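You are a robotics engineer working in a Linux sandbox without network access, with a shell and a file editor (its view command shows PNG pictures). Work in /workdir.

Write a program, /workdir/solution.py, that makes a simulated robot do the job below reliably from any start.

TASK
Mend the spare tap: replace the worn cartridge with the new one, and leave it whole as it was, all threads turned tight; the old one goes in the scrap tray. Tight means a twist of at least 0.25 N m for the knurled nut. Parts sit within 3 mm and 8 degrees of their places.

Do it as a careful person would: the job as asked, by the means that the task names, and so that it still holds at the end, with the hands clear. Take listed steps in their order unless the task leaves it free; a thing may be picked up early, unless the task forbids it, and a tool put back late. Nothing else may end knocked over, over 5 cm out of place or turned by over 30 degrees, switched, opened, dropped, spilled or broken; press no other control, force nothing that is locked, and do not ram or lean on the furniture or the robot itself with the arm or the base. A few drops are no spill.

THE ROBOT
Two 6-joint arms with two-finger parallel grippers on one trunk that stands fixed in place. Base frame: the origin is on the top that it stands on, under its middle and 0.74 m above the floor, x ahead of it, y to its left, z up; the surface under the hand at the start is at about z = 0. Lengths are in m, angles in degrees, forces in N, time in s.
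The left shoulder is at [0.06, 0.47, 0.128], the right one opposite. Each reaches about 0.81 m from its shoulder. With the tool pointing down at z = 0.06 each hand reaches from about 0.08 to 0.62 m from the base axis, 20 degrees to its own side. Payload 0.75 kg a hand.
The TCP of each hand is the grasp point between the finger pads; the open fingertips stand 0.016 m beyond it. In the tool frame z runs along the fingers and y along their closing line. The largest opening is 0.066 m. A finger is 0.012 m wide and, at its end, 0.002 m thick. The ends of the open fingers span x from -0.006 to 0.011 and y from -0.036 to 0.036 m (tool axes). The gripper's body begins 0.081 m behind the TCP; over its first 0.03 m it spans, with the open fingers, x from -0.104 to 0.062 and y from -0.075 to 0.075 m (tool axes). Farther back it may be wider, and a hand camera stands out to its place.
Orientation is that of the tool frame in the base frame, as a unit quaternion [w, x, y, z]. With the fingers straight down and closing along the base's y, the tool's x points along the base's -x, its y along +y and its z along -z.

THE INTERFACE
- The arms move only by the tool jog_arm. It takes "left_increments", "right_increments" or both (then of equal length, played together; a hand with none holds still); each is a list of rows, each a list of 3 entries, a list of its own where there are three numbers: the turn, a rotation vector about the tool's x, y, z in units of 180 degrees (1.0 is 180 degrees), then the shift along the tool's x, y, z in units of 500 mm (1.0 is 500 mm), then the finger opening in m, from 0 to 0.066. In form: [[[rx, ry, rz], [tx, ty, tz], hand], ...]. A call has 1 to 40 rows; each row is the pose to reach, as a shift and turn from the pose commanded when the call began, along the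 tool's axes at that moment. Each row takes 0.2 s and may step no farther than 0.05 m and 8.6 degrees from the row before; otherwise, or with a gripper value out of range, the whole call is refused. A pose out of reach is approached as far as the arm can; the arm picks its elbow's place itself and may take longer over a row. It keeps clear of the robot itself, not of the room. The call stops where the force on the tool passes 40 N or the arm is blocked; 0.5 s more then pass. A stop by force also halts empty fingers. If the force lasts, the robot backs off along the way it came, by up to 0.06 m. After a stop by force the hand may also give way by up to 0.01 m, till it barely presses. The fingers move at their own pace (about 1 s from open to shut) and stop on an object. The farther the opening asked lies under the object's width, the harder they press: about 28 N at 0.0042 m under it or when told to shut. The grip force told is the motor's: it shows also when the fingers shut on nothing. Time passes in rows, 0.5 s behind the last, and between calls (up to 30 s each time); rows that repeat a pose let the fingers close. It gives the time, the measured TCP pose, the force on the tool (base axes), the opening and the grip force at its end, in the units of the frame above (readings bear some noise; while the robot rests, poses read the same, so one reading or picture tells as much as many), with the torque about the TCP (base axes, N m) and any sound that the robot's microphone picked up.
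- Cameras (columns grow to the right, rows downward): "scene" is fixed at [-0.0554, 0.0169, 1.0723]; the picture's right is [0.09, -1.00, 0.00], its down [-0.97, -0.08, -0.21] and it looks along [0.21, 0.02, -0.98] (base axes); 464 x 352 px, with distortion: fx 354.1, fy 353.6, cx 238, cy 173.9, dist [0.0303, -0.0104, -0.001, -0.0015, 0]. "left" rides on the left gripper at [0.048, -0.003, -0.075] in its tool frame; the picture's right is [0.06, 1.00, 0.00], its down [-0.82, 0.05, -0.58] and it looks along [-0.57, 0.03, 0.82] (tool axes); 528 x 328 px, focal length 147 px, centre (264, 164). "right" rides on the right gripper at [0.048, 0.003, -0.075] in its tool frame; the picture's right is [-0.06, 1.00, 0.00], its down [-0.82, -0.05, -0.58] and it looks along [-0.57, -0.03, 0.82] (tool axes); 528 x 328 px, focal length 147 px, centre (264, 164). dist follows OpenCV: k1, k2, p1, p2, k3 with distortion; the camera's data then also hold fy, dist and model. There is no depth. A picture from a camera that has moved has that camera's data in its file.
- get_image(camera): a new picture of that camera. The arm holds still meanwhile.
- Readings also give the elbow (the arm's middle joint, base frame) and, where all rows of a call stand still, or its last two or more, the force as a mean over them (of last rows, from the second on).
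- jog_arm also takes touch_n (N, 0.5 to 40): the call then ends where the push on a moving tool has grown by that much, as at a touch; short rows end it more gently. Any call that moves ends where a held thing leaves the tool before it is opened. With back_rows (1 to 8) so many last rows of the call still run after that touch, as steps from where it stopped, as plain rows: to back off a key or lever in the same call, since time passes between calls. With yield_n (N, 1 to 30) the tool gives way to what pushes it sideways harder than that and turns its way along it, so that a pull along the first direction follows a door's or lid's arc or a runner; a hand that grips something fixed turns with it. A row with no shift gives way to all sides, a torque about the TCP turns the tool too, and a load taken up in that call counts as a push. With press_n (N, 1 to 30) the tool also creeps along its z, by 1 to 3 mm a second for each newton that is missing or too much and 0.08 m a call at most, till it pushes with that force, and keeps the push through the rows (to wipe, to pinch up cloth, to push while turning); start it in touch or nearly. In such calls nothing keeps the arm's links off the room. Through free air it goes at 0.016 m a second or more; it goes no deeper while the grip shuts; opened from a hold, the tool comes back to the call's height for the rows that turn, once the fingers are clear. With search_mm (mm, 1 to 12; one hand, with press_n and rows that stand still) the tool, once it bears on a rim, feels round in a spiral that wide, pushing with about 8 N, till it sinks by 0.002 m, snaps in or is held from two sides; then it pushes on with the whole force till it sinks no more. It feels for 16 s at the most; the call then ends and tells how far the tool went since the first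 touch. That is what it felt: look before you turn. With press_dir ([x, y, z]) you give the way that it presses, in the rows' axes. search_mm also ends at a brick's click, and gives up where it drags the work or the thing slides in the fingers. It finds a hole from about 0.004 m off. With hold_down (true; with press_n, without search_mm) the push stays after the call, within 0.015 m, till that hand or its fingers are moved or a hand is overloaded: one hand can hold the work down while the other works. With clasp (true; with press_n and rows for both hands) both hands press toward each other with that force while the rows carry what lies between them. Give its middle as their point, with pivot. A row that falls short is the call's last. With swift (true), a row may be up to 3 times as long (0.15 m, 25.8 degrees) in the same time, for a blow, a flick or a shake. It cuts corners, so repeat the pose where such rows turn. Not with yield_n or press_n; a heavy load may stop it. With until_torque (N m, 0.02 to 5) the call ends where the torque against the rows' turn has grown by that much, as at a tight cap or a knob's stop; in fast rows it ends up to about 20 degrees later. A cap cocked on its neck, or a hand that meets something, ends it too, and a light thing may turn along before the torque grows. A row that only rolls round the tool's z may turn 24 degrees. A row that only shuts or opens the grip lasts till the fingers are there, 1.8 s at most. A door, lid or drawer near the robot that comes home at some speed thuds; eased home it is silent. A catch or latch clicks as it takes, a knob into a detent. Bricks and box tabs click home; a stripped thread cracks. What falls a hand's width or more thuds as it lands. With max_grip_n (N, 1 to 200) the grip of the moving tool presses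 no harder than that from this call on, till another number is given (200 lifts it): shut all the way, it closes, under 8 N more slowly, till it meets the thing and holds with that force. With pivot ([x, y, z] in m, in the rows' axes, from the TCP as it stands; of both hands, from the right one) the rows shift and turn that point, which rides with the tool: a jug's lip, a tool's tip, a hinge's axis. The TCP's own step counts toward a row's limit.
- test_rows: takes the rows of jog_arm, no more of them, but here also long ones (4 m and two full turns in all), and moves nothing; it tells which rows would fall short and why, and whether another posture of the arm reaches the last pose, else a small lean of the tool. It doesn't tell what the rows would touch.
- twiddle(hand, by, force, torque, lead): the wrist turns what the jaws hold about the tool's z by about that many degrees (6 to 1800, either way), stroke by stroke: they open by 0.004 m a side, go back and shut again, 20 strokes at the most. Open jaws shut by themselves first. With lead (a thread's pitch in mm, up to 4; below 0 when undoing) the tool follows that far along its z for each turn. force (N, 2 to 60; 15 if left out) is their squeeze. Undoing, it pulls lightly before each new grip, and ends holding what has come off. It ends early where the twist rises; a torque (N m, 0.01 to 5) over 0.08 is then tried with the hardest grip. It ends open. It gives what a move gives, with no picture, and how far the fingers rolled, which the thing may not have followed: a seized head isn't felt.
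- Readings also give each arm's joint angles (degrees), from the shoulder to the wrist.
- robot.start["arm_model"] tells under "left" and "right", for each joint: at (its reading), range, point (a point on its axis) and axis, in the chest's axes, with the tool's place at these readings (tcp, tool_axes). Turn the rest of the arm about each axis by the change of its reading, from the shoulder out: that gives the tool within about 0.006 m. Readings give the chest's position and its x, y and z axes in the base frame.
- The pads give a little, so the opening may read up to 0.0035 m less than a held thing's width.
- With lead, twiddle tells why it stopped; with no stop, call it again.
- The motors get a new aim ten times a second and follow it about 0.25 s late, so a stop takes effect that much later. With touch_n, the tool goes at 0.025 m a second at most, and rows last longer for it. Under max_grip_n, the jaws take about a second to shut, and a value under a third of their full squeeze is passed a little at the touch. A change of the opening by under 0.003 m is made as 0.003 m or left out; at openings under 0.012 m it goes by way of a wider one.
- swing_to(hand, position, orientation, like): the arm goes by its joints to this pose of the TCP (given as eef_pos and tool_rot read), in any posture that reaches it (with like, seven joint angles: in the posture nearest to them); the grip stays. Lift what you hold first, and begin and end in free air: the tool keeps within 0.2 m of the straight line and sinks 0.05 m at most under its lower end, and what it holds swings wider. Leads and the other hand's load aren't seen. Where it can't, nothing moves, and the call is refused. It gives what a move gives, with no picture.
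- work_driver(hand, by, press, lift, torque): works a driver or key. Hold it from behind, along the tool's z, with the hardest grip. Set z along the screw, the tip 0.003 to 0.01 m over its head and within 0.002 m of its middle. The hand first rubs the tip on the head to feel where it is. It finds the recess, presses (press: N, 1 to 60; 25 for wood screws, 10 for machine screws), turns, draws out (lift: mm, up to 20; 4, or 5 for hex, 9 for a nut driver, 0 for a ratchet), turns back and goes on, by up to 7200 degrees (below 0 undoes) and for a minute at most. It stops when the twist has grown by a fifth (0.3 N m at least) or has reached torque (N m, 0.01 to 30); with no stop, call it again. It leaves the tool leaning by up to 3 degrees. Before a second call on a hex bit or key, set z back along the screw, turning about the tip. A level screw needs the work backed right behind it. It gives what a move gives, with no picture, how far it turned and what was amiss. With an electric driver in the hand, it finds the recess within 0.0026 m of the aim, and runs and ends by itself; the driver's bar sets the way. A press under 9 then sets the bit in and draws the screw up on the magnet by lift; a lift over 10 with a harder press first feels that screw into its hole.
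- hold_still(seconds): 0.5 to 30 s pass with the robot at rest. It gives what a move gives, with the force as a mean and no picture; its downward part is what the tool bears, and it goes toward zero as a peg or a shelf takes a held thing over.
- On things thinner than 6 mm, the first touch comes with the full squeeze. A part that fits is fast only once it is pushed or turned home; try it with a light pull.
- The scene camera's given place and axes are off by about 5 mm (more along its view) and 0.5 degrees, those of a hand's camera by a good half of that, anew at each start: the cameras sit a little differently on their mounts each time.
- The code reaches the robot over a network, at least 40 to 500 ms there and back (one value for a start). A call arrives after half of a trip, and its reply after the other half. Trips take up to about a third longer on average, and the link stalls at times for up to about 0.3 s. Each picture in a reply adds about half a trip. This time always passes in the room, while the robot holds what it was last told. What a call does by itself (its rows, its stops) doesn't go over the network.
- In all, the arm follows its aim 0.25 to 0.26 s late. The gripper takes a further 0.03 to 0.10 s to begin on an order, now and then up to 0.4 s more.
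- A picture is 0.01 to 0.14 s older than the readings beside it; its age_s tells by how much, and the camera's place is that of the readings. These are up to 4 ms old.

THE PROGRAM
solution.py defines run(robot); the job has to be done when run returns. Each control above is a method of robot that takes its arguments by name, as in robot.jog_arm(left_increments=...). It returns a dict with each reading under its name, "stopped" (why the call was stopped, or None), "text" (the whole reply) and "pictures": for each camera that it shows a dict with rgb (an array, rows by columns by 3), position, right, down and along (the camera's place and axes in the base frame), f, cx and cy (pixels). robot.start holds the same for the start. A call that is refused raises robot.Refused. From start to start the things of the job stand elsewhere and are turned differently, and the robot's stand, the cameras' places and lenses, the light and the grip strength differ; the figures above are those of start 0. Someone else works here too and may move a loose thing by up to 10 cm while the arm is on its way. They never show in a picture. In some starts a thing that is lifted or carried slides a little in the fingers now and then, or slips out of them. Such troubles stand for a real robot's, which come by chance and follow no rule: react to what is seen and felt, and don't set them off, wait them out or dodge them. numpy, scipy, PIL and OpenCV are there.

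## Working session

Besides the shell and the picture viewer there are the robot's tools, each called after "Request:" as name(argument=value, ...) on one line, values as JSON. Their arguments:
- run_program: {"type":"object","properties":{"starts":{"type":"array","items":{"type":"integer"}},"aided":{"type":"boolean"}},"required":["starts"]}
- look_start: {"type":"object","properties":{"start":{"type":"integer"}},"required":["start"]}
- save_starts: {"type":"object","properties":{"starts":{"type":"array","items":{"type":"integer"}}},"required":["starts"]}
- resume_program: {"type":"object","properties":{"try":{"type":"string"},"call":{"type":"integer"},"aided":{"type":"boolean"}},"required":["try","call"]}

Start 0 reads:
clock: 0.0
left_eef_pos: [0.3007, 0.4707, 0.3247]
left_tool_rot: [-0.006, 0.0, 1.0, -0.001]
left_force: [-0.6, -1.0, 0.2]
left_ft_torque: [0.03, 0.01, -0.01]
left_width: 0.066
left_grip_force: 0.2
left_joint angles: [-0.2, -19.1, 0.0, 90.9, 0.1, 108.9, -0.2]
left_elbow: [0.0181, 0.4698, 0.4309]
right_eef_pos: [0.2926, -0.1979, 0.3157]
right_tool_rot: [-0.005, -0.003, 1.0, -0.005]
right_force: [0.2, 0.2, 0.0]
right_ft_torque: [0.0, 0.04, 0.01]
right_width: 0.066
right_grip_force: 0.1
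right_joint angles: [49.4, 2.9, 0.0, 69.4, 0.1, 108.5, 49.1]
right_elbow: [0.109, -0.413, 0.4251]
chest position: [0.0001, 0.0, 0.128]
chest axes: [[1.0, 0.0004, 0.0], [-0.0004, 1.0, 0.0], [0.0, 0.0, 1.0]]
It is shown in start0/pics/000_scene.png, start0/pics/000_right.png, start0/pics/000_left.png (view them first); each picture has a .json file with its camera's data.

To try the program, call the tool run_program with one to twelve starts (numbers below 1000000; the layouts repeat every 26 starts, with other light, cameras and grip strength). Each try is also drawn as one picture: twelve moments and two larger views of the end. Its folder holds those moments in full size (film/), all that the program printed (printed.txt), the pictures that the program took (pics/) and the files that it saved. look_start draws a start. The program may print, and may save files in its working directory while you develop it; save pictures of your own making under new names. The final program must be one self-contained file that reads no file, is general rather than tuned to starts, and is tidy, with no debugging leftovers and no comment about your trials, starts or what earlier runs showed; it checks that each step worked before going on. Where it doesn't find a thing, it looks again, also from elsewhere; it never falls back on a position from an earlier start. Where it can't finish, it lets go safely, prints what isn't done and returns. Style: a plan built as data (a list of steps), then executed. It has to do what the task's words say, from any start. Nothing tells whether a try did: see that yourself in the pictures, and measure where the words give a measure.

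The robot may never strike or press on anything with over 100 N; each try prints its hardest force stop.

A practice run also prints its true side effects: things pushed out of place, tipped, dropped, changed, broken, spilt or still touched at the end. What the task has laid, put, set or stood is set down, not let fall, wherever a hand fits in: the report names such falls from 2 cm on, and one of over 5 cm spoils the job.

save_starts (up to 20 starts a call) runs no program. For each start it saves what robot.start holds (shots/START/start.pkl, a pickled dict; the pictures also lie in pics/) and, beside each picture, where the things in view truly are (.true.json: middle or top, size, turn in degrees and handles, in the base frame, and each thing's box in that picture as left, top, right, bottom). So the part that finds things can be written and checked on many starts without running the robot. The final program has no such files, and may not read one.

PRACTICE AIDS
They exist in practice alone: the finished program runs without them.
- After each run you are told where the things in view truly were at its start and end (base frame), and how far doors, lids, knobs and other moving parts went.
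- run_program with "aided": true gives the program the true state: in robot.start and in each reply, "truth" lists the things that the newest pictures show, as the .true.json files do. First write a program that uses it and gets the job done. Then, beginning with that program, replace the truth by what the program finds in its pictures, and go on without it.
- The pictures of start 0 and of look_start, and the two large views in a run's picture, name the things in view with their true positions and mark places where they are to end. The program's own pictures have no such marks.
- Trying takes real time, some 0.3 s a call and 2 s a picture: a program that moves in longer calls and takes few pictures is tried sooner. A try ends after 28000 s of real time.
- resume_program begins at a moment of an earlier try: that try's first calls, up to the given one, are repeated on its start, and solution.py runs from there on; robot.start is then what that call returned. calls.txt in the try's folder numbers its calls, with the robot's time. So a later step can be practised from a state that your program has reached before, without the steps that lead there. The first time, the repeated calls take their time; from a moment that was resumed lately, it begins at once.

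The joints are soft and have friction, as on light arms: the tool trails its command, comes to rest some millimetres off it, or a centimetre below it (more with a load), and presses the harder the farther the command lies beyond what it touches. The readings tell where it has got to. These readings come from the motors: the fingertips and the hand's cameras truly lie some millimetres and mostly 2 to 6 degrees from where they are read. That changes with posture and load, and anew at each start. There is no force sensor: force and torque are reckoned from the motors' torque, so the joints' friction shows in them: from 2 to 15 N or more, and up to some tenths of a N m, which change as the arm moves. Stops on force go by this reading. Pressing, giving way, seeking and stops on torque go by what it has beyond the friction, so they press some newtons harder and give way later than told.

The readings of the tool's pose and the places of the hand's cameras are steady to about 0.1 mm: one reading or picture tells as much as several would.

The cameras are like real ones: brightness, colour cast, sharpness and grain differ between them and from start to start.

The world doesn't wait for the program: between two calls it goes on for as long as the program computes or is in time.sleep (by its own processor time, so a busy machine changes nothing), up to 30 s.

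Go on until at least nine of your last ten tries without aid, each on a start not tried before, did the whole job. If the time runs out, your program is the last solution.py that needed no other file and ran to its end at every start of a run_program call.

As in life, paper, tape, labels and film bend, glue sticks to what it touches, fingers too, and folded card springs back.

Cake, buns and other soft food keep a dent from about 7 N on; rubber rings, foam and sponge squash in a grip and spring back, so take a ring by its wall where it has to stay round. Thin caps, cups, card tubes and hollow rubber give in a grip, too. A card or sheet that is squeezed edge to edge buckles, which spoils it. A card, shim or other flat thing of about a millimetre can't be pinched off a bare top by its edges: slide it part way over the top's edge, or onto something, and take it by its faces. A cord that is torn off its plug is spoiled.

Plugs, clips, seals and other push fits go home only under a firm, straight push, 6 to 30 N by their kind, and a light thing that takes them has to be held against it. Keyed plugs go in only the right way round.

```bash
cd /workdir; ls -laR . | head -50; cat start0/pics/*.json; nproc; python3 -c "import numpy, scipy, cv2, PIL; print(numpy.__version__, scipy.__version__, cv2.__version__, PIL.__version__)"; python3 --version
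```

```text
.:
total 16
drwxr-xr-x  4 agent agent 4096 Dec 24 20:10 .
drwxr-xr-x 22 root  root  4096 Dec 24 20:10 ..
drwxr-xr-x  2 agent agent 4096 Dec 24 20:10 pics
drwxr-xr-x  3 agent agent 4096 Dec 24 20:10 start0

./pics:
total 8
drwxr-xr-x 2 agent agent 4096 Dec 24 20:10 .
drwxr-xr-x 4 agent agent 4096 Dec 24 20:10 ..

./start0:
total 12
drwxr-xr-x 3 agent agent 4096 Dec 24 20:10 .
drwxr-xr-x 4 agent agent 4096 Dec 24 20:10 ..
drwxr-xr-x 2 agent agent 4096 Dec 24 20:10 pics

./start0/pics:
total 680
drwxr-xr-x 2 agent agent   4096 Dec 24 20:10 .
drwxr-xr-x 3 agent agent   4096 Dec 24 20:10 ..
-rw-r--r-- 1 agent agent    195 Jan  1  1970 000_left.json
-rw-r--r-- 1 agent agent 222050 Jan  1  1970 000_left.png
-rw-r--r-- 1 agent agent    199 Jan  1  1970 000_right.json
-rw-r--r-- 1 agent agent 243512 Jan  1  1970 000_right.png
-rw-r--r-- 1 agent agent    276 Jan  1  1970 000_scene.json
-rw-r--r-- 1 agent agent 201972 Jan  1  1970 000_scene.png
{"position": [0.2543, 0.4679, 0.4005], "right": [-0.0615, 0.9981, 0.0012], "down": [0.8229, 0.05, 0.566], "along": [0.5648, 0.0358, -0.8244], "f": 147.0, "cx": 264.0, "cy": 164.0, "age_s": 0.053}{"position": [0.2459, -0.1947, 0.3918], "right": [0.0531, 0.9986, -0.0092], "down": [0.822, -0.0385, 0.5681], "along": [0.567, -0.0378, -0.8229], "f": 147.0, "cx": 264.0, "cy": 164.0, "age_s": 0.048}{"position": [-0.0554, 0.0169, 1.0723], "right": [0.0855, -0.9963, 0.0], "down": [-0.9734, -0.0836, -0.2132], "along": [0.2124, 0.0182, -0.977], "f": 354.1, "cx": 238.0, "cy": 173.9, "fy": 353.6, "dist": [0.0303, -0.0104, -0.001, -0.0015, 0], "model": "radial", "age_s": 0.04}2
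2.3.5 1.16.1 4.12.0 12.3.0
Python 3.13.15
```

View /workdir/start0/pics/000_scene.png

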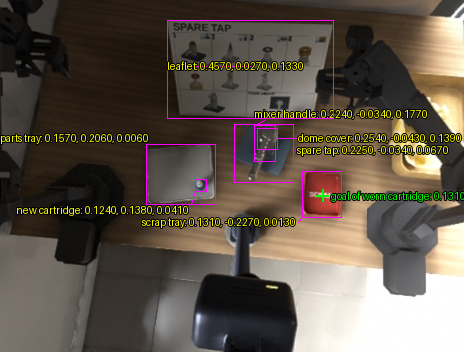

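View /workdir/start0/pics/000_right.png

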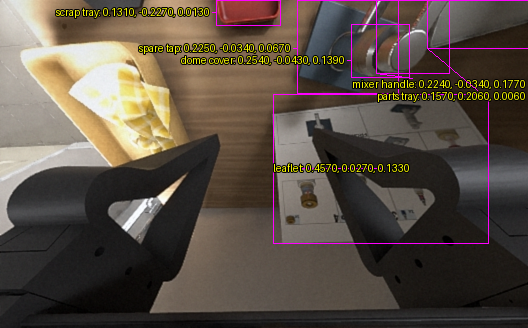

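View /workdir/start0/pics/000_left.png

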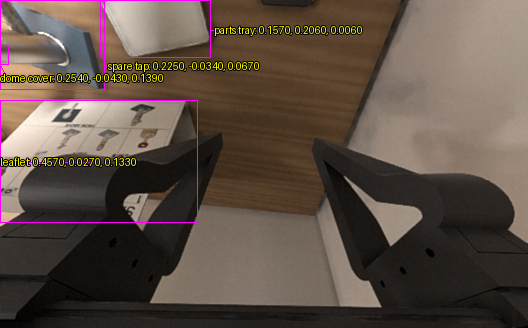

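Request:
save_starts(starts=[0,1,2,3,4,5,6,7,8,9,10,11,12])

```text
shots/0: start.pkl, pics/000_scene.true.json, pics/000_right.true.json, pics/000_left.true.json
shots/1: start.pkl, pics/000_scene.true.json, pics/000_right.true.json, pics/000_left.true.json
shots/2: start.pkl, pics/000_scene.true.json, pics/000_right.true.json, pics/000_left.true.json
shots/3: start.pkl, pics/000_scene.true.json, pics/000_right.true.json, pics/000_left.true.json
shots/4: start.pkl, pics/000_scene.true.json, pics/000_right.true.json, pics/000_left.true.json
shots/5: start.pkl, pics/000_scene.true.json, pics/000_right.true.json, pics/000_left.true.json
shots/6: start.pkl, pics/000_scene.true.json, pics/000_right.true.json, pics/000_left.true.json
shots/7: start.pkl, pics/000_scene.true.json, pics/000_right.true.json, pics/000_left.true.json
shots/8: start.pkl, pics/000_scene.true.json, pics/000_right.true.json, pics/000_left.true.json
shots/9: start.pkl, pics/000_scene.true.json, pics/000_right.true.json, pics/000_left.true.json
shots/10: start.pkl, pics/000_scene.true.json, pics/000_right.true.json, pics/000_left.true.json
shots/11: start.pkl, pics/000_scene.true.json, pics/000_right.true.json, pics/000_left.true.json
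shots/12: start.pkl, pics/000_scene.true.json, pics/000_right.true.json, pics/000_left.true.json
```

Request:
look_start(start=1)

```text
clock: 0.0
left_eef_pos: [0.3006, 0.4706, 0.3246]
left_tool_rot: [-0.006, 0.0, 1.0, -0.001]
left_force: [-0.6, -0.8, 0.5]
left_ft_torque: [0.02, -0.01, 0.03]
left_width: 0.0661
left_grip_force: 0.0
left_joint angles: [-0.2, -19.1, 0.0, 91.0, 0.1, 108.9, -0.2]
left_elbow: [0.018, 0.47, 0.431]
right_eef_pos: [0.3097, -0.2807, 0.3165]
right_tool_rot: [-0.005, -0.001, 1.0, -0.004]
right_force: [0.4, 0.4, 0.0]
right_ft_torque: [0.02, 0.0, -0.02]
right_width: 0.0661
right_grip_force: 0.0
right_joint angles: [37.1, -6.0, 0.0, 79.8, 0.1, 107.0, 37.0]
right_elbow: [0.0819, -0.453, 0.4331]
chest position: [0.0001, -0.0, 0.128]
chest axes: [[1.0, 0.0, 0.0], [0.0, 1.0, 0.0], [0.0, 0.0, 1.0]]
pictures: runs/002_start1/pics/000_scene.png, runs/002_start1/pics/000_right.png, runs/002_start1/pics/000_left.png
```

```bash
cd /workdir; ls -R shots/0 runs; for c in scene right left; do cat shots/0/pics/000_$c.true.json; echo; done; python3 -c "
import pickle
d=pickle.load(open('shots/0/start.pkl','rb'))
for k,v in d.items():
    if k=='pictures':
        for c,p in v.items(): print(c,{a:(b if a!='rgb' else b.shape) for a,b in p.items()})
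    else: print(k,repr(v))
"
```

```text
runs:
002_start1

runs/002_start1:
pics

runs/002_start1/pics:
000_left.json
000_left.png
000_right.json
000_right.png
000_scene.json
000_scene.png

shots/0:
pics
start.pkl

shots/0/pics:
000_left.json
000_left.png
000_left.true.json
000_right.json
000_right.png
000_right.true.json
000_scene.json
000_scene.png
000_scene.true.json
{"time_s": 0.0, "things": [{"name": "spare tap", "centre": [0.225, -0.034, 0.067], "size": [0.15, 0.179, 0.133], "yaw": -106.0, "tilt": 0, "foot_top_z": [0.0, 0.133], "box": [234, 124, 293, 182]}, {"name": "new cartridge", "centre": [0.124, 0.138, 0.041], "size": [0.03, 0.032, 0.074], "yaw": -79.0, "tilt": 0, "foot_top_z": [0.004, 0.078], "box": [195, 179, 206, 191]}, {"name": "mixer handle", "centre": [0.224, -0.034, 0.177], "size": [0.038, 0.099, 0.024], "yaw": -106.0, "tilt": 3, "foot_top_z": [0.162, 0.191], "box": [254, 125, 275, 161]}, {"name": "dome cover", "centre": [0.254, -0.043, 0.139], "size": [0.053, 0.053, 0.047], "yaw": -106.0, "tilt": 0, "foot_top_z": [0.115, 0.162], "box": [257, 128, 277, 149]}, {"name": "scrap tray", "top": [0.131, -0.227, 0.004], "size": [0.104, 0.124], "yaw": -89.0}, {"name": "scrap tray", "centre": [0.131, -0.227, 0.013], "size": [0.11, 0.13, 0.025], "yaw": -89.0, "tilt": 0, "foot_top_z": [0.0, 0.025], "box": [302, 171, 341, 217]}, {"name": "leaflet", "centre": [0.457, 0.027, 0.133], "size": [0.42, 0.193, 0.265], "yaw": -86.0, "tilt": 0, "foot_top_z": [0.0, 0.265], "box": [167, 20, 333, 118]}, {"name": "parts tray", "centre": [0.157, 0.206, 0.006], "size": [0.2, 0.17, 0.012], "yaw": -79.0, "tilt": 0, "foot_top_z": [0.0, 0.012], "box": [146, 144, 215, 204]}]}
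{"time_s": 0.0, "things": [{"name": "spare tap", "centre": [0.225, -0.034, 0.067], "size": [0.15, 0.179, 0.133], "yaw": -106.0, "tilt": 0, "foot_top_z": [0.0, 0.133], "box": [297, 0, 398, 93]}, {"name": "new cartridge", "centre": [0.124, 0.138, 0.041], "size": [0.03, 0.032, 0.074], "yaw": -79.0, "tilt": 0, "foot_top_z": [0.004, 0.078]}, {"name": "mixer handle", "centre": [0.224, -0.034, 0.177], "size": [0.038, 0.099, 0.024], "yaw": -106.0, "tilt": 3, "foot_top_z": [0.162, 0.191], "box": [376, 0, 449, 73]}, {"name": "dome cover", "centre": [0.254, -0.043, 0.139], "size": [0.053, 0.053, 0.047], "yaw": -106.0, "tilt": 0, "foot_top_z": [0.115, 0.162], "box": [351, 24, 409, 77]}, {"name": "scrap tray", "top": [0.131, -0.227, 0.004], "size": [0.104, 0.124], "yaw": -89.0}, {"name": "scrap tray", "centre": [0.131, -0.227, 0.013], "size": [0.11, 0.13, 0.025], "yaw": -89.0, "tilt": 0, "foot_top_z": [0.0, 0.025], "box": [216, 0, 280, 25]}, {"name": "leaflet", "centre": [0.457, 0.027, 0.133], "size": [0.42, 0.193, 0.265], "yaw": -86.0, "tilt": 0, "foot_top_z": [0.0, 0.265], "box": [273, 94, 488, 243]}, {"name": "parts tray", "centre": [0.157, 0.206, 0.006], "size": [0.2, 0.17, 0.012], "yaw": -79.0, "tilt": 0, "foot_top_z": [0.0, 0.012], "box": [427, 0, 528, 48]}]}
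{"time_s": 0.0, "things": [{"name": "spare tap", "centre": [0.225, -0.034, 0.067], "size": [0.15, 0.179, 0.133], "yaw": -106.0, "tilt": 0, "foot_top_z": [0.0, 0.133], "box": [0, 0, 104, 89]}, {"name": "new cartridge", "centre": [0.124, 0.138, 0.041], "size": [0.03, 0.032, 0.074], "yaw": -79.0, "tilt": 0, "foot_top_z": [0.004, 0.078]}, {"name": "mixer handle", "centre": [0.224, -0.034, 0.177], "size": [0.038, 0.099, 0.024], "yaw": -106.0, "tilt": 3, "foot_top_z": [0.162, 0.191]}, {"name": "dome cover", "centre": [0.254, -0.043, 0.139], "size": [0.053, 0.053, 0.047], "yaw": -106.0, "tilt": 0, "foot_top_z": [0.115, 0.162], "box": [0, 45, 8, 64]}, {"name": "scrap tray", "top": [0.131, -0.227, 0.004], "size": [0.104, 0.124], "yaw": -89.0}, {"name": "scrap tray", "centre": [0.131, -0.227, 0.013], "size": [0.11, 0.13, 0.025], "yaw": -89.0, "tilt": 0, "foot_top_z": [0.0, 0.025]}, {"name": "leaflet", "centre": [0.457, 0.027, 0.133], "size": [0.42, 0.193, 0.265], "yaw": -86.0, "tilt": 0, "foot_top_z": [0.0, 0.265], "box": [0, 100, 197, 222]}, {"name": "parts tray", "centre": [0.157, 0.206, 0.006], "size": [0.2, 0.17, 0.012], "yaw": -79.0, "tilt": 0, "foot_top_z": [0.0, 0.012], "box": [100, 0, 210, 57]}]}
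stopped None
text 'clock: 0.0\nleft_eef_pos: [0.3007, 0.4707, 0.3247]\nleft_tool_rot: [-0.006, 0.0, 1.0, -0.001]\nleft_force: [-0.6, -1.0, 0.2]\nleft_ft_torque: [0.03, 0.01, -0.01]\nleft_width: 0.066\nleft_grip_force: 0.2\nleft_joint angles: [-0.2, -19.1, 0.0, 90.9, 0.1, 108.9, -0.2]\nleft_elbow: [0.0181, 0.4698, 0.4309]\nright_eef_pos: [0.2926, -0.1979, 0.3157]\nright_tool_rot: [-0.005, -0.003, 1.0, -0.005]\nright_force: [0.2, 0.2, 0.0]\nright_ft_torque: [0.0, 0.04, 0.01]\nright_width: 0.066\nright_grip_force: 0.1\nright_joint angles: [49.4, 2.9, 0.0, 69.4, 0.1, 108.5, 49.1]\nright_elbow: [0.109, -0.413, 0.4251]\nchest position: [0.0001, 0.0, 0.128]\nchest axes: [[1.0, 0.0004, 0.0], [-0.0004, 1.0, 0.0], [0.0, 0.0, 1.0]]'
clock 0.0
left_eef_pos [0.3007, 0.4707, 0.3247]
left_tool_rot [-0.006, 0.0, 1.0, -0.001]
left_force [-0.6, -1.0, 0.2]
left_ft_torque [0.03, 0.01, -0.01]
left_width 0.066
left_grip_force 0.2
left_joint angles [-0.2, -19.1, 0.0, 90.9, 0.1, 108.9, -0.2]
left_elbow [0.0181, 0.4698, 0.4309]
right_eef_pos [0.2926, -0.1979, 0.3157]
right_tool_rot [-0.005, -0.003, 1.0, -0.005]
right_force [0.2, 0.2, 0.0]
right_ft_torque [0.0, 0.04, 0.01]
right_width 0.066
right_grip_force 0.1
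right_joint angles [49.4, 2.9, 0.0, 69.4, 0.1, 108.5, 49.1]
right_elbow [0.109, -0.413, 0.4251]
chest position [0.0001, 0.0, 0.128]
chest axes [[1.0, 0.0004, 0.0], [-0.0004, 1.0, 0.0], [0.0, 0.0, 1.0]]
scene {'position': array([-0.0554,  0.0169,  1.0723]), 'right': array([ 0.0855, -0.9963,  0.    ]), 'down': array([-0.9734, -0.0836, -0.2132]), 'along': array([ 0.2124,  0.0182, -0.977 ]), 'f': 354.1, 'cx': 238.0, 'cy': 173.9, 'fy': 353.6, 'dist': array([ 0.0303, -0.0104, -0.001 , -0.0015,  0.    ]), 'model': 'radial', 'age_s': 0.04, 'rgb': (352, 464, 3)}
right {'position': array([ 0.2459, -0.1947,  0.3918]), 'right': array([ 0.0531,  0.9986, -0.0092]), 'down': array([ 0.822 , -0.0385,  0.5681]), 'along': array([ 0.567 , -0.0378, -0.8229]), 'f': 147.0, 'cx': 264.0, 'cy': 164.0, 'age_s': 0.048, 'rgb': (328, 528, 3)}
left {'position': array([0.2543, 0.4679, 0.4005]), 'right': array([-0.0615,  0.9981,  0.0012]), 'down': array([0.8229, 0.05  , 0.566 ]), 'along': array([ 0.5648,  0.0358, -0.8244]), 'f': 147.0, 'cx': 264.0, 'cy': 164.0, 'age_s': 0.053, 'rgb': (328, 528, 3)}
arm_model {'left': {'at': [-0.19, -19.09, 0.0, 90.93, 0.07, 108.91, -0.22], 'range': [[-175.0, 175.0], [-104.0, 70.0], [0.0, 0.0], [2.0, 178.0], [-175.0, 175.0], [-105.0, 126.0], [-175.0, 175.0]], 'point': [[0.06, 0.47, -0.048], [0.06, 0.47, 0.0], [0.06, 0.47, 0.0], [0.0181, 0.4699, 0.303], [0.2082, 0.4705, 0.3654], [0.3032, 0.4708, 0.3966], [0.3018, 0.4707, 0.2918]], 'axis': [[0.0, 0.0, -1.0], [-0.0033, 1.0, 0.0], [0.0, 0.0, 0.0], [-0.0033, 1.0, 0.0], [-0.9501, -0.0031, -0.3118], [-0.0029, 1.0, -0.0012], [0.0129, 0.0013, 0.9999]], 'slides': [False, False, False, False, False, False, False], 'tcp': [0.3007, 0.4706, 0.1968], 'tool_axes': [[-0.9999, 0.0002, 0.0122], [0.0001, 1.0, -0.0013], [-0.0122, -0.0013, -0.9999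]]}, 'right': {'at': [49.43, 2.93, 0.0, 69.41, 0.08, 108.51, 49.11], 'range': [[-175.0, 175.0], [-104.0, 70.0], [0.0, 0.0], [2.0, 178.0], [-175.0, 175.0], [-105.0, 126.0], [-175.0, 175.0]], 'point': [[0.06, -0.47, -0.048], [0.06, -0.47, 0.0], [0.06, -0.47, 0.0], [0.1087, -0.4132, 0.2966], [0.2326, -0.2684, 0.3572], [0.2946, -0.196, 0.3876], [0.2934, -0.1971, 0.2828]], 'axis': [[0.0, 0.0, 1.0], [-0.7596, 0.6503, 0.0], [0.0, 0.0, 0.0], [-0.7596, 0.6503, 0.0], [0.6197, 0.7239, 0.3032], [-0.7599, 0.65, 0.0014], [-0.0108, -0.0105, -0.9999]], 'slides': [False, False, False, False, False, False, False], 'tcp': [0.2925, -0.1981, 0.1878], 'tool_axes': [[-0.9999, -0.0052, 0.0101], [-0.0053, 0.9999, -0.0105], [-0.01, -0.0105, -0.9999]]}}
```

Request:
save_starts(starts=[13,14,15,16,17,18,19,20,21,22,23,24,25])

```text
shots/13: start.pkl, pics/000_scene.true.json, pics/000_right.true.json, pics/000_left.true.json
shots/14: start.pkl, pics/000_scene.true.json, pics/000_right.true.json, pics/000_left.true.json
shots/15: start.pkl, pics/000_scene.true.json, pics/000_right.true.json, pics/000_left.true.json
shots/16: start.pkl, pics/000_scene.true.json, pics/000_right.true.json, pics/000_left.true.json
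shots/17: start.pkl, pics/000_scene.true.json, pics/000_right.true.json, pics/000_left.true.json
shots/18: start.pkl, pics/000_scene.true.json, pics/000_right.true.json, pics/000_left.true.json
shots/19: start.pkl, pics/000_scene.true.json, pics/000_right.true.json, pics/000_left.true.json
shots/20: start.pkl, pics/000_scene.true.json, pics/000_right.true.json, pics/000_left.true.json
shots/21: start.pkl, pics/000_scene.true.json, pics/000_right.true.json, pics/000_left.true.json
shots/22: start.pkl, pics/000_scene.true.json, pics/000_right.true.json, pics/000_left.true.json
shots/23: start.pkl, pics/000_scene.true.json, pics/000_right.true.json, pics/000_left.true.json
shots/24: start.pkl, pics/000_scene.true.json, pics/000_right.true.json, pics/000_left.true.json
shots/25: start.pkl, pics/000_scene.true.json, pics/000_right.true.json, pics/000_left.true.json
```

```bash
cd /workdir; mkdir -p tmp; python3 -c "
import json,pickle
for s in range(26):
    t=json.load(open(f'shots/{s}/pics/000_scene.true.json'))['things']
    d=pickle.load(open(f'shots/{s}/start.pkl','rb'))
    print(s, 'L',d['left_eef_pos'],'R',d['right_eef_pos'], 'cam', d['pictures']['scene']['position'], d['pictures']['scene']['f'])
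    for x in t:
        if 'centre' in x: print('    ',x['name'],x['centre'],x['size'],x['yaw'],x['tilt'],x['foot_top_z'])
"
python3 -c "
from PIL import Image
ims=[Image.open(f'shots/{s}/pics/000_scene.png') for s in range(26)]
for k in range(3):
    W=Image.new('RGB',(464*3,352*3))
    for i,im in enumerate(ims[k*9:k*9+9]): W.paste(im,((i%3)*464,(i//3)*352))
    W.save(f'tmp/scenes{k}.png')
"
```

```text
0 L [0.3007, 0.4707, 0.3247] R [0.2926, -0.1979, 0.3157] cam [-0.0554  0.0169  1.0723] 354.1
     spare tap [0.225, -0.034, 0.067] [0.15, 0.179, 0.133] -106.0 0 [0.0, 0.133]
     new cartridge [0.124, 0.138, 0.041] [0.03, 0.032, 0.074] -79.0 0 [0.004, 0.078]
     mixer handle [0.224, -0.034, 0.177] [0.038, 0.099, 0.024] -106.0 3 [0.162, 0.191]
     dome cover [0.254, -0.043, 0.139] [0.053, 0.053, 0.047] -106.0 0 [0.115, 0.162]
     scrap tray [0.131, -0.227, 0.013] [0.11, 0.13, 0.025] -89.0 0 [0.0, 0.025]
     leaflet [0.457, 0.027, 0.133] [0.42, 0.193, 0.265] -86.0 0 [0.0, 0.265]
     parts tray [0.157, 0.206, 0.006] [0.2, 0.17, 0.012] -79.0 0 [0.0, 0.012]
1 L [0.3006, 0.4706, 0.3246] R [0.3097, -0.2807, 0.3165] cam [-0.0772 -0.0214  1.0822] 340.0
     spare tap [0.207, -0.063, 0.067] [0.15, 0.179, 0.133] -105.0 0 [0.0, 0.133]
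     new cartridge [0.129, 0.138, 0.041] [0.03, 0.032, 0.074] -76.0 0 [0.004, 0.078]
     mixer handle [0.205, -0.062, 0.177] [0.038, 0.099, 0.024] -105.0 3 [0.162, 0.191]
     dome cover [0.235, -0.07, 0.139] [0.053, 0.053, 0.047] -105.0 0 [0.115, 0.162]
     scrap tray [0.175, -0.256, 0.013] [0.11, 0.13, 0.025] -83.0 0 [0.0, 0.025]
     leaflet [0.449, -0.065, 0.133] [0.42, 0.193, 0.265] -85.0 0 [0.0, 0.265]Traceback (most recent call last):
  File "<string>", line 8, in <module>
    if 'centre' in x: print('    ',x['name'],x['centre'],x['size'],x['yaw'],x['tilt'],x['foot_top_z'])
                                                         ~^^^^^^^^
KeyError: 'size'
```

View /workdir/tmp/scenes0.png

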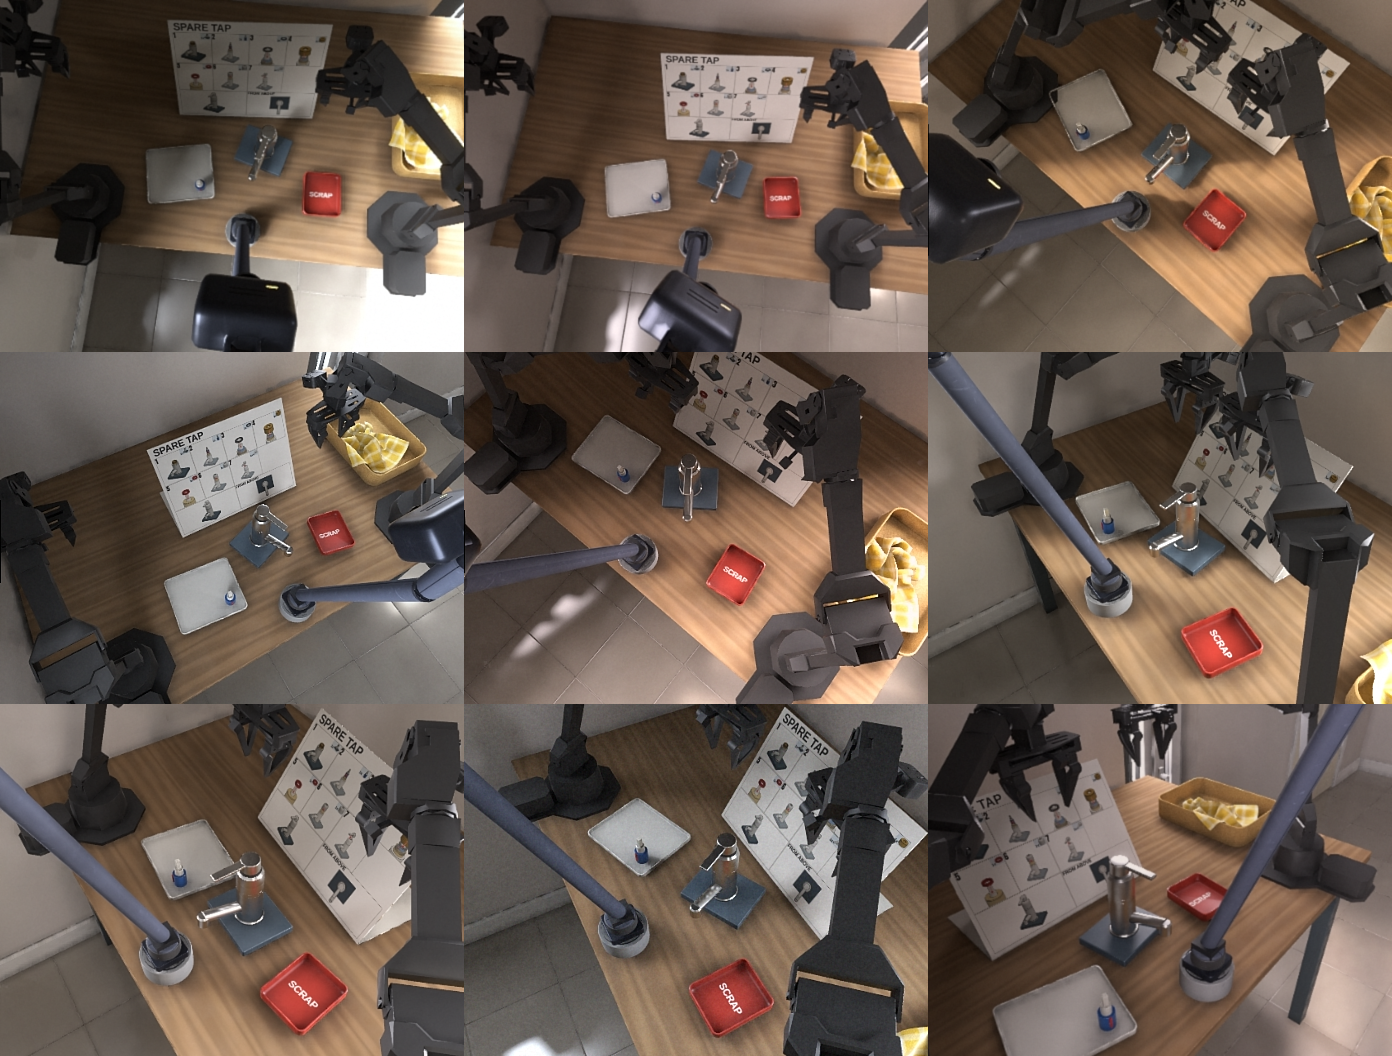

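```bash
cd /workdir; python3 -c "
import json,pickle
for s in range(26):
    t=json.load(open(f'shots/{s}/pics/000_scene.true.json'))['things']
    d=pickle.load(open(f'shots/{s}/start.pkl','rb'))
    print(s, 'L',d['left_eef_pos'],'R',d['right_eef_pos'], 'cam', d['pictures']['scene']['position'], d['pictures']['scene']['f'], d['pictures']['scene']['rgb'].shape,d['pictures']['left']['rgb'].shape,d['pictures']['left']['f'],d['pictures']['right']['f'])
    o=''
    for x in t:
        if 'centre' in x: o+=' | %s %s %s'%(x['name'].split()[0]+x['name'].split()[-1][0],x['centre'][:2],x.get('yaw'))
    print('   ',o)
print(json.load(open(f'shots/1/pics/000_scene.true.json')))
"
```

```text
0 L [0.3007, 0.4707, 0.3247] R [0.2926, -0.1979, 0.3157] cam [-0.0554  0.0169  1.0723] 354.1 (352, 464, 3) (328, 528, 3) 147.0 147.0
     | sparet [0.225, -0.034] -106.0 | newc [0.124, 0.138] -79.0 | mixerh [0.224, -0.034] -106.0 | domec [0.254, -0.043] -106.0 | scrapt [0.131, -0.227] -89.0 | leafletl [0.457, 0.027] -86.0 | partst [0.157, 0.206] -79.0
1 L [0.3006, 0.4706, 0.3246] R [0.3097, -0.2807, 0.3165] cam [-0.0772 -0.0214  1.0822] 340.0 (352, 464, 3) (328, 528, 3) 147.0 147.0
     | sparet [0.207, -0.063] -105.0 | newc [0.129, 0.138] -76.0 | mixerh [0.205, -0.062] -105.0 | domec [0.235, -0.07] -105.0 | scrapt [0.175, -0.256] -83.0 | leafletl [0.449, -0.065] -85.0 | napkinn [0.372, -0.583] None | partst [0.159, 0.207] -76.0 | linenb [0.37, -0.605] -90.0
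2 L [0.2812, 0.0656, 0.315] R [0.2649, -0.1144, 0.3155] cam [-0.055  -0.1605  0.9528] 366.9 (352, 464, 3) (328, 528, 3) 147.0 147.0
     | sparet [0.164, 0.009] -89.0 | newc [0.077, 0.242] -112.0 | mixerh [0.163, 0.009] -89.0 | domec [0.194, 0.01] -89.0 | leafletl [0.454, 0.023] -88.0 | scrapt [0.123, -0.176] -91.0 | partst [0.142, 0.28] -112.0
3 L [0.3005, 0.4703, 0.3251] R [0.274, -0.2238, 0.3166] cam [-0.1679  0.2871  1.0316] 362.9 (352, 464, 3) (328, 528, 3) 147.0 147.0
     | sparet [0.2, -0.022] -71.0 | newc [0.101, 0.158] -96.0 | mixerh [0.199, -0.023] -70.0 | domec [0.228, -0.013] -71.0 | scrapt [0.139, -0.219] -101.0 | leafletl [0.444, -0.019] -91.0 | napkinn [0.373, -0.533] None | partst [0.153, 0.213] -96.0
4 L [0.2668, 0.1108, 0.3154] R [0.3019, -0.1843, 0.3423] cam [-0.0242 -0.2251  0.9578] 360.2 (352, 464, 3) (328, 528, 3) 147.0 147.0
     | sparet [0.209, -0.002] -54.0 | newc [0.14, 0.179] -84.0 | mixerh [0.208, -0.003] -54.0 | domec [0.233, 0.016] -54.0 | leafletl [0.456, -0.025] -87.0 | partst [0.179, 0.244] -84.0 | scrapt [0.122, -0.23] -83.0
5 L [0.2753, 0.0859, 0.3154] R [0.268, -0.1073, 0.3157] cam [-0.228  -0.5397  0.7613] 425.7 (352, 464, 3) (328, 528, 3) 147.0 147.0
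     | sparet [0.201, 0.019] -80.0 | newc [0.105, 0.187] -99.0 | mixerh [0.2, 0.019] -80.0 | domec [0.23, 0.025] -80.0 | leafletl [0.429, 0.024] -93.0 | scrapt [0.123, -0.229] -100.0 | partst [0.16, 0.239] -99.0
6 L [0.2723, 0.0965, 0.3157] R [0.2885, -0.2045, 0.3166] cam [-0.1452 -0.4696  0.8256] 478.3 (352, 464, 3) (328, 528, 3) 147.0 147.0
     | sparet [0.163, 0.001] -92.0 | newc [0.117, 0.164] -97.0 | mixerh [0.162, 0.001] -92.0 | domec [0.193, 0.0] -92.0 | leafletl [0.456, 0.024] -96.0 | scrapt [0.179, -0.201] -83.0 | partst [0.17, 0.218] -97.0 | napkinn [0.372, -0.533] None
7 L [0.276, 0.086, 0.3151] R [0.2973, -0.1917, 0.3159] cam [-0.0749 -0.4842  0.8445] 453.6 (352, 464, 3) (328, 528, 3) 147.0 147.0
     | sparet [0.207, -0.017] -63.0 | newc [0.113, 0.173] -71.0 | mixerh [0.206, -0.017] -63.0 | domec [0.233, -0.003] -63.0 | leafletl [0.448, 0.003] -89.0 | scrapt [0.126, -0.221] -89.0 | partst [0.137, 0.245] -71.0
8 L [0.2701, 0.1034, 0.3154] R [0.3066, -0.1761, 0.316] cam [-0.3111  0.4751  0.6406] 432.2 (352, 464, 3) (328, 528, 3) 147.0 147.0
     | sparet [0.176, 0.008] -83.0 | newc [0.065, 0.188] -108.0 | mixerh [0.175, 0.008] -83.0 | domec [0.206, 0.012] -83.0 | leafletl [0.437, 0.022] -92.0 | scrapt [0.156, -0.191] -97.0 | partst [0.128, 0.231] -108.0
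9 L [0.3006, 0.4706, 0.3249] R [0.2791, -0.2161, 0.3164] cam [-0.3189 -0.5633  0.6388] 431.8 (352, 464, 3) (328, 528, 3) 147.0 147.0
     | sparet [0.199, -0.035] -100.0 | newc [0.158, 0.152] -65.0 | mixerh [0.198, -0.034] -100.0 | domec [0.228, -0.04] -100.0 | scrapt [0.171, -0.236] -73.0 | leafletl [0.45, -0.004] -87.0 | partst [0.175, 0.226] -65.0 | napkinn [0.372, -0.533] None
10 L [0.3006, 0.4705, 0.3252] R [0.3006, -0.1859, 0.3158] cam [-0.1609 -0.0797  1.0363] 370.5 (352, 464, 3) (328, 528, 3) 147.0 147.0
     | sparet [0.211, -0.009] -113.0 | newc [0.071, 0.21] -115.0 | mixerh [0.21, -0.008] -113.0 | domec [0.238, -0.02] -113.0 | leafletl [0.45, 0.011] -88.0 | scrapt [0.156, -0.22] -105.0 | partst [0.138, 0.245] -115.0
11 L [0.3004, 0.4702, 0.3248] R [0.3067, -0.2842, 0.3168] cam [-0.0803  0.1611  1.084 ] 402.8 (352, 464, 3) (328, 528, 3) 147.0 147.0
     | sparet [0.155, -0.048] -92.0 | newc [0.062, 0.189] -115.0 | mixerh [0.153, -0.048] -92.0 | domec [0.184, -0.049] -92.0 | scrapt [0.135, -0.236] -63.0 | napkinn [0.372, -0.533] None | leafletl [0.433, 0.019] -101.0 | linenb [0.37, -0.555] -90.0 | partst [0.129, 0.224] -115.0
12 L [0.3005, 0.4706, 0.3247] R [0.3404, -0.3777, 0.3174] cam [-0.1263  0.2723  1.0764] 410.3 (352, 464, 3) (328, 528, 3) 147.0 147.0
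     | sparet [0.142, -0.124] -92.0 | newc [0.094, 0.108] -105.0 | mixerh [0.141, -0.124] -92.0 | domec [0.172, -0.126] -92.0 | scrapt [0.174, -0.319] -100.0 | napkinn [0.373, -0.633] None | leafletl [0.457, -0.089] -92.0 | linenb [0.37, -0.655] -90.0
13 L [0.3007, 0.4696, 0.325] R [0.2836, -0.3077, 0.3171] cam [-0.2006 -0.5341  0.7471] 377.2 (352, 464, 3) (328, 528, 3) 147.0 147.0
     | sparet [0.192, -0.05] -88.0 | newc [0.066, 0.191] -106.0 | mixerh [0.191, -0.05] -88.0 | domec [0.221, -0.049] -88.0 | scrapt [0.149, -0.225] -79.0 | napkinn [0.372, -0.533] None | linenb [0.37, -0.555] -90.0 | leafletl [0.455, -0.02] -85.0 | partst [0.128, 0.236] -106.0
14 L [0.3003, 0.4697, 0.3249] R [0.3046, -0.2872, 0.3167] cam [-0.2342 -0.4373  0.8477] 365.2 (352, 464, 3) (328, 528, 3) 147.0 147.0
     | sparet [0.2, -0.033] -110.0 | newc [0.063, 0.205] -125.0 | mixerh [0.199, -0.033] -110.0 | domec [0.228, -0.043] -110.0 | scrapt [0.126, -0.23] -66.0 | napkinn [0.373, -0.533] None | linenb [0.37, -0.555] -90.0 | leafletl [0.458, 0.021] -93.0 | partst [0.136, 0.228] -125.0
15 L [0.3005, 0.4703, 0.3249] R [0.2903, -0.3015, 0.3542] cam [-0.0839  0.2047  1.0899] 364.2 (352, 464, 3) (328, 528, 3) 147.0 147.0
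     | sparet [0.186, -0.061] -112.0 | newc [0.065, 0.152] -104.0 | mixerh [0.185, -0.06] -112.0 | domec [0.214, -0.072] -112.0 | scrapt [0.174, -0.286] -95.0 | leafletl [0.44, -0.06] -95.0 | napkinn [0.373, -0.583] None
16 L [0.2713, 0.0994, 0.3158] R [0.2647, -0.1143, 0.3156] cam [-0.1711 -0.1147  0.9454] 458.7 (352, 464, 3) (328, 528, 3) 147.0 147.0
     | sparet [0.214, -0.001] -60.0 | newc [0.144, 0.182] -73.0 | mixerh [0.213, -0.002] -60.0 | domec [0.239, 0.014] -60.0 | leafletl [0.443, -0.007] -90.0 | scrapt [0.17, -0.226] -61.0 | partst [0.17, 0.253] -73.0
17 L [0.301, 0.4703, 0.3383] R [0.2752, -0.2228, 0.343] cam [-0.1646  0.114   1.05  ] 422.5 (352, 464, 3) (328, 528, 3) 147.0 147.0
     | sparet [0.172, -0.018] -104.0 | newc [0.12, 0.144] -79.0 | mixerh [0.171, -0.017] -104.0 | domec [0.201, -0.025] -104.0 | scrapt [0.12, -0.231] -101.0 | leafletl [0.442, 0.011] -104.0 | partst [0.154, 0.211] -79.0
18 L [0.3007, 0.4695, 0.325] R [0.2856, -0.3057, 0.317] cam [-0.1964  0.0887  1.0369] 398.7 (352, 464, 3) (328, 528, 3) 147.0 147.0
     | sparet [0.154, -0.036] -88.0 | newc [0.078, 0.166] -113.0 | mixerh [0.153, -0.036] -88.0 | domec [0.183, -0.035] -88.0 | scrapt [0.137, -0.245] -90.0 | leafletl [0.442, -0.056] -101.0 | napkinn [0.372, -0.583] None | linenb [0.37, -0.605] -90.0 | partst [0.144, 0.203] -113.0
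19 L [0.3003, 0.4707, 0.3249] R [0.283, -0.3082, 0.3167] cam [-0.1431 -0.0171  1.1084] 421.5 (352, 464, 3) (328, 528, 3) 147.0 147.0
     | sparet [0.155, -0.127] -99.0 | newc [0.115, 0.088] -94.0 | mixerh [0.154, -0.127] -99.0 | domec [0.184, -0.132] -99.0 | scrapt [0.136, -0.318] -129.0 | leafletl [0.444, -0.079] -81.0 | napkinn [0.373, -0.633] None
20 L [0.3004, 0.4698, 0.3246] R [0.299, -0.1884, 0.3162] cam [-0.1041  0.096   1.0811] 439.5 (352, 464, 3) (328, 528, 3) 147.0 147.0
     | sparet [0.209, -0.012] -115.0 | newc [0.074, 0.166] -91.0 | mixerh [0.208, -0.011] -115.0 | domec [0.236, -0.024] -115.0 | leafletl [0.45, -0.028] -89.0 | scrapt [0.133, -0.225] -118.0 | partst [0.122, 0.225] -91.0
21 L [0.2753, 0.0867, 0.3156] R [0.3099, -0.1706, 0.3161] cam [-0.2918 -0.5132  0.6342] 422.9 (352, 464, 3) (328, 528, 3) 147.0 147.0
     | sparet [0.216, -0.004] -75.0 | newc [0.101, 0.183] -93.0 | mixerh [0.215, -0.004] -75.0 | domec [0.245, 0.004] -75.0 | leafletl [0.453, 0.008] -87.0 | scrapt [0.146, -0.182] -83.0 | partst [0.15, 0.241] -93.0
22 L [0.3004, 0.4698, 0.3256] R [0.2761, -0.2207, 0.3165] cam [-0.1138  0.0815  1.0823] 423.8 (352, 464, 3) (328, 528, 3) 147.0 147.0
     | sparet [0.204, -0.037] -77.0 | newc [0.116, 0.189] -106.0 | mixerh [0.203, -0.037] -77.0 | domec [0.233, -0.03] -77.0 | leafletl [0.434, -0.024] -93.0 | scrapt [0.133, -0.24] -104.0 | partst [0.176, 0.234] -106.0 | napkinn [0.372, -0.533] None
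23 L [0.2563, 0.1338, 0.3163] R [0.2636, -0.1178, 0.316] cam [-0.3176  0.3896  0.7014] 470.9 (352, 464, 3) (328, 528, 3) 147.0 147.0
     | sparet [0.227, 0.028] -84.0 | newc [0.126, 0.178] -88.0 | mixerh [0.226, 0.028] -84.0 | domec [0.257, 0.031] -84.0 | leafletl [0.453, -0.009] -90.0 | partst [0.17, 0.24] -88.0 | scrapt [0.144, -0.208] -99.0
24 L [0.3009, 0.4697, 0.3253] R [0.2939, -0.1959, 0.3161] cam [-0.094   0.0649  1.0757] 423.0 (352, 464, 3) (328, 528, 3) 147.0 147.0
     | sparet [0.225, -0.04] -80.0 | newc [0.078, 0.164] -108.0 | mixerh [0.224, -0.041] -80.0 | domec [0.255, -0.035] -80.0 | leafletl [0.454, 0.012] -87.0 | scrapt [0.139, -0.224] -77.0 | partst [0.14, 0.208] -108.0
25 L [0.3004, 0.4699, 0.325] R [0.276, -0.221, 0.3165] cam [-0.1293  0.3157  1.0284] 374.5 (352, 464, 3) (328, 528, 3) 147.0 147.0
     | sparet [0.181, -0.03] -94.0 | newc [0.093, 0.196] -90.0 | mixerh [0.18, -0.03] -94.0 | domec [0.21, -0.032] -94.0 | scrapt [0.145, -0.202] -100.0 | leafletl [0.435, 0.013] -96.0 | partst [0.139, 0.256] -90.0 | napkinn [0.372, -0.533] None
{'time_s': 0.0, 'things': [{'name': 'spare tap', 'centre': [0.207, -0.063, 0.067], 'size': [0.15, 0.179, 0.133], 'yaw': -105.0, 'tilt': 0, 'foot_top_z': [0.0, 0.133], 'box': [233, 149, 289, 204]}, {'name': 'new cartridge', 'centre': [0.129, 0.138, 0.041], 'size': [0.03, 0.032, 0.074], 'yaw': -76.0, 'tilt': 0, 'foot_top_z': [0.004, 0.078], 'box': [187, 192, 198, 203]}, {'name': 'mixer handle', 'centre': [0.205, -0.062, 0.177], 'size': [0.038, 0.099, 0.024], 'yaw': -105.0, 'tilt': 3, 'foot_top_z': [0.162, 0.191], 'box': [253, 150, 273, 184]}, {'name': 'dome cover', 'centre': [0.235, -0.07, 0.139], 'size': [0.053, 0.053, 0.047], 'yaw': -105.0, 'tilt': 0, 'foot_top_z': [0.115, 0.162], 'box': [254, 154, 274, 173]}, {'name':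 'scrap tray', 'top': [0.175, -0.256, 0.004], 'size': [0.104, 0.124], 'yaw': -83.0}, {'name': 'scrap tray', 'centre': [0.175, -0.256, 0.013], 'size': [0.11, 0.13, 0.025], 'yaw': -83.0, 'tilt': 0, 'foot_top_z': [0.0, 0.025], 'box': [298, 177, 337, 219]}, {'name': 'leaflet', 'centre': [0.449, -0.065, 0.133], 'size': [0.42, 0.193, 0.265], 'yaw': -85.0, 'tilt': 0, 'foot_top_z': [0.0, 0.265], 'box': [197, 53, 349, 143]}, {'name': 'napkin', 'centre': [0.372, -0.583, 0.027], 'corners': [[0.253, -0.525, 0.031], [0.288, -0.714, 0.02], [0.45, -0.644, 0.025], [0.407, -0.496, 0.052]], 'top_z': 0.068, 'own_corners': [[0.411, -0.581, 0.006], [0.45, -0.644, 0.025], [0.287, -0.712, 0.007], [0.294, -0.464, 0.044]], 'lies_open': 0.36, 'box': [387, 128, 464, 189]}, {'name': 'parts tray', 'centre': [0.159, 0.207, 0.006], 'size': [0.2, 0.17, 0.012], 'yaw': -76.0, 'tilt': 0, 'foot_top_z': [0.0, 0.012], 'box': [141, 159, 207, 217]}, {'name': 'linen basket', 'centre': [0.37, -0.605, 0.033], 'size': [0.23, 0.32, 0.065], 'yaw': -90.0, 'tilt': 0, 'foot_top_z': [0.0, 0.065], 'box': [389, 100, 474, 200]}]}
```

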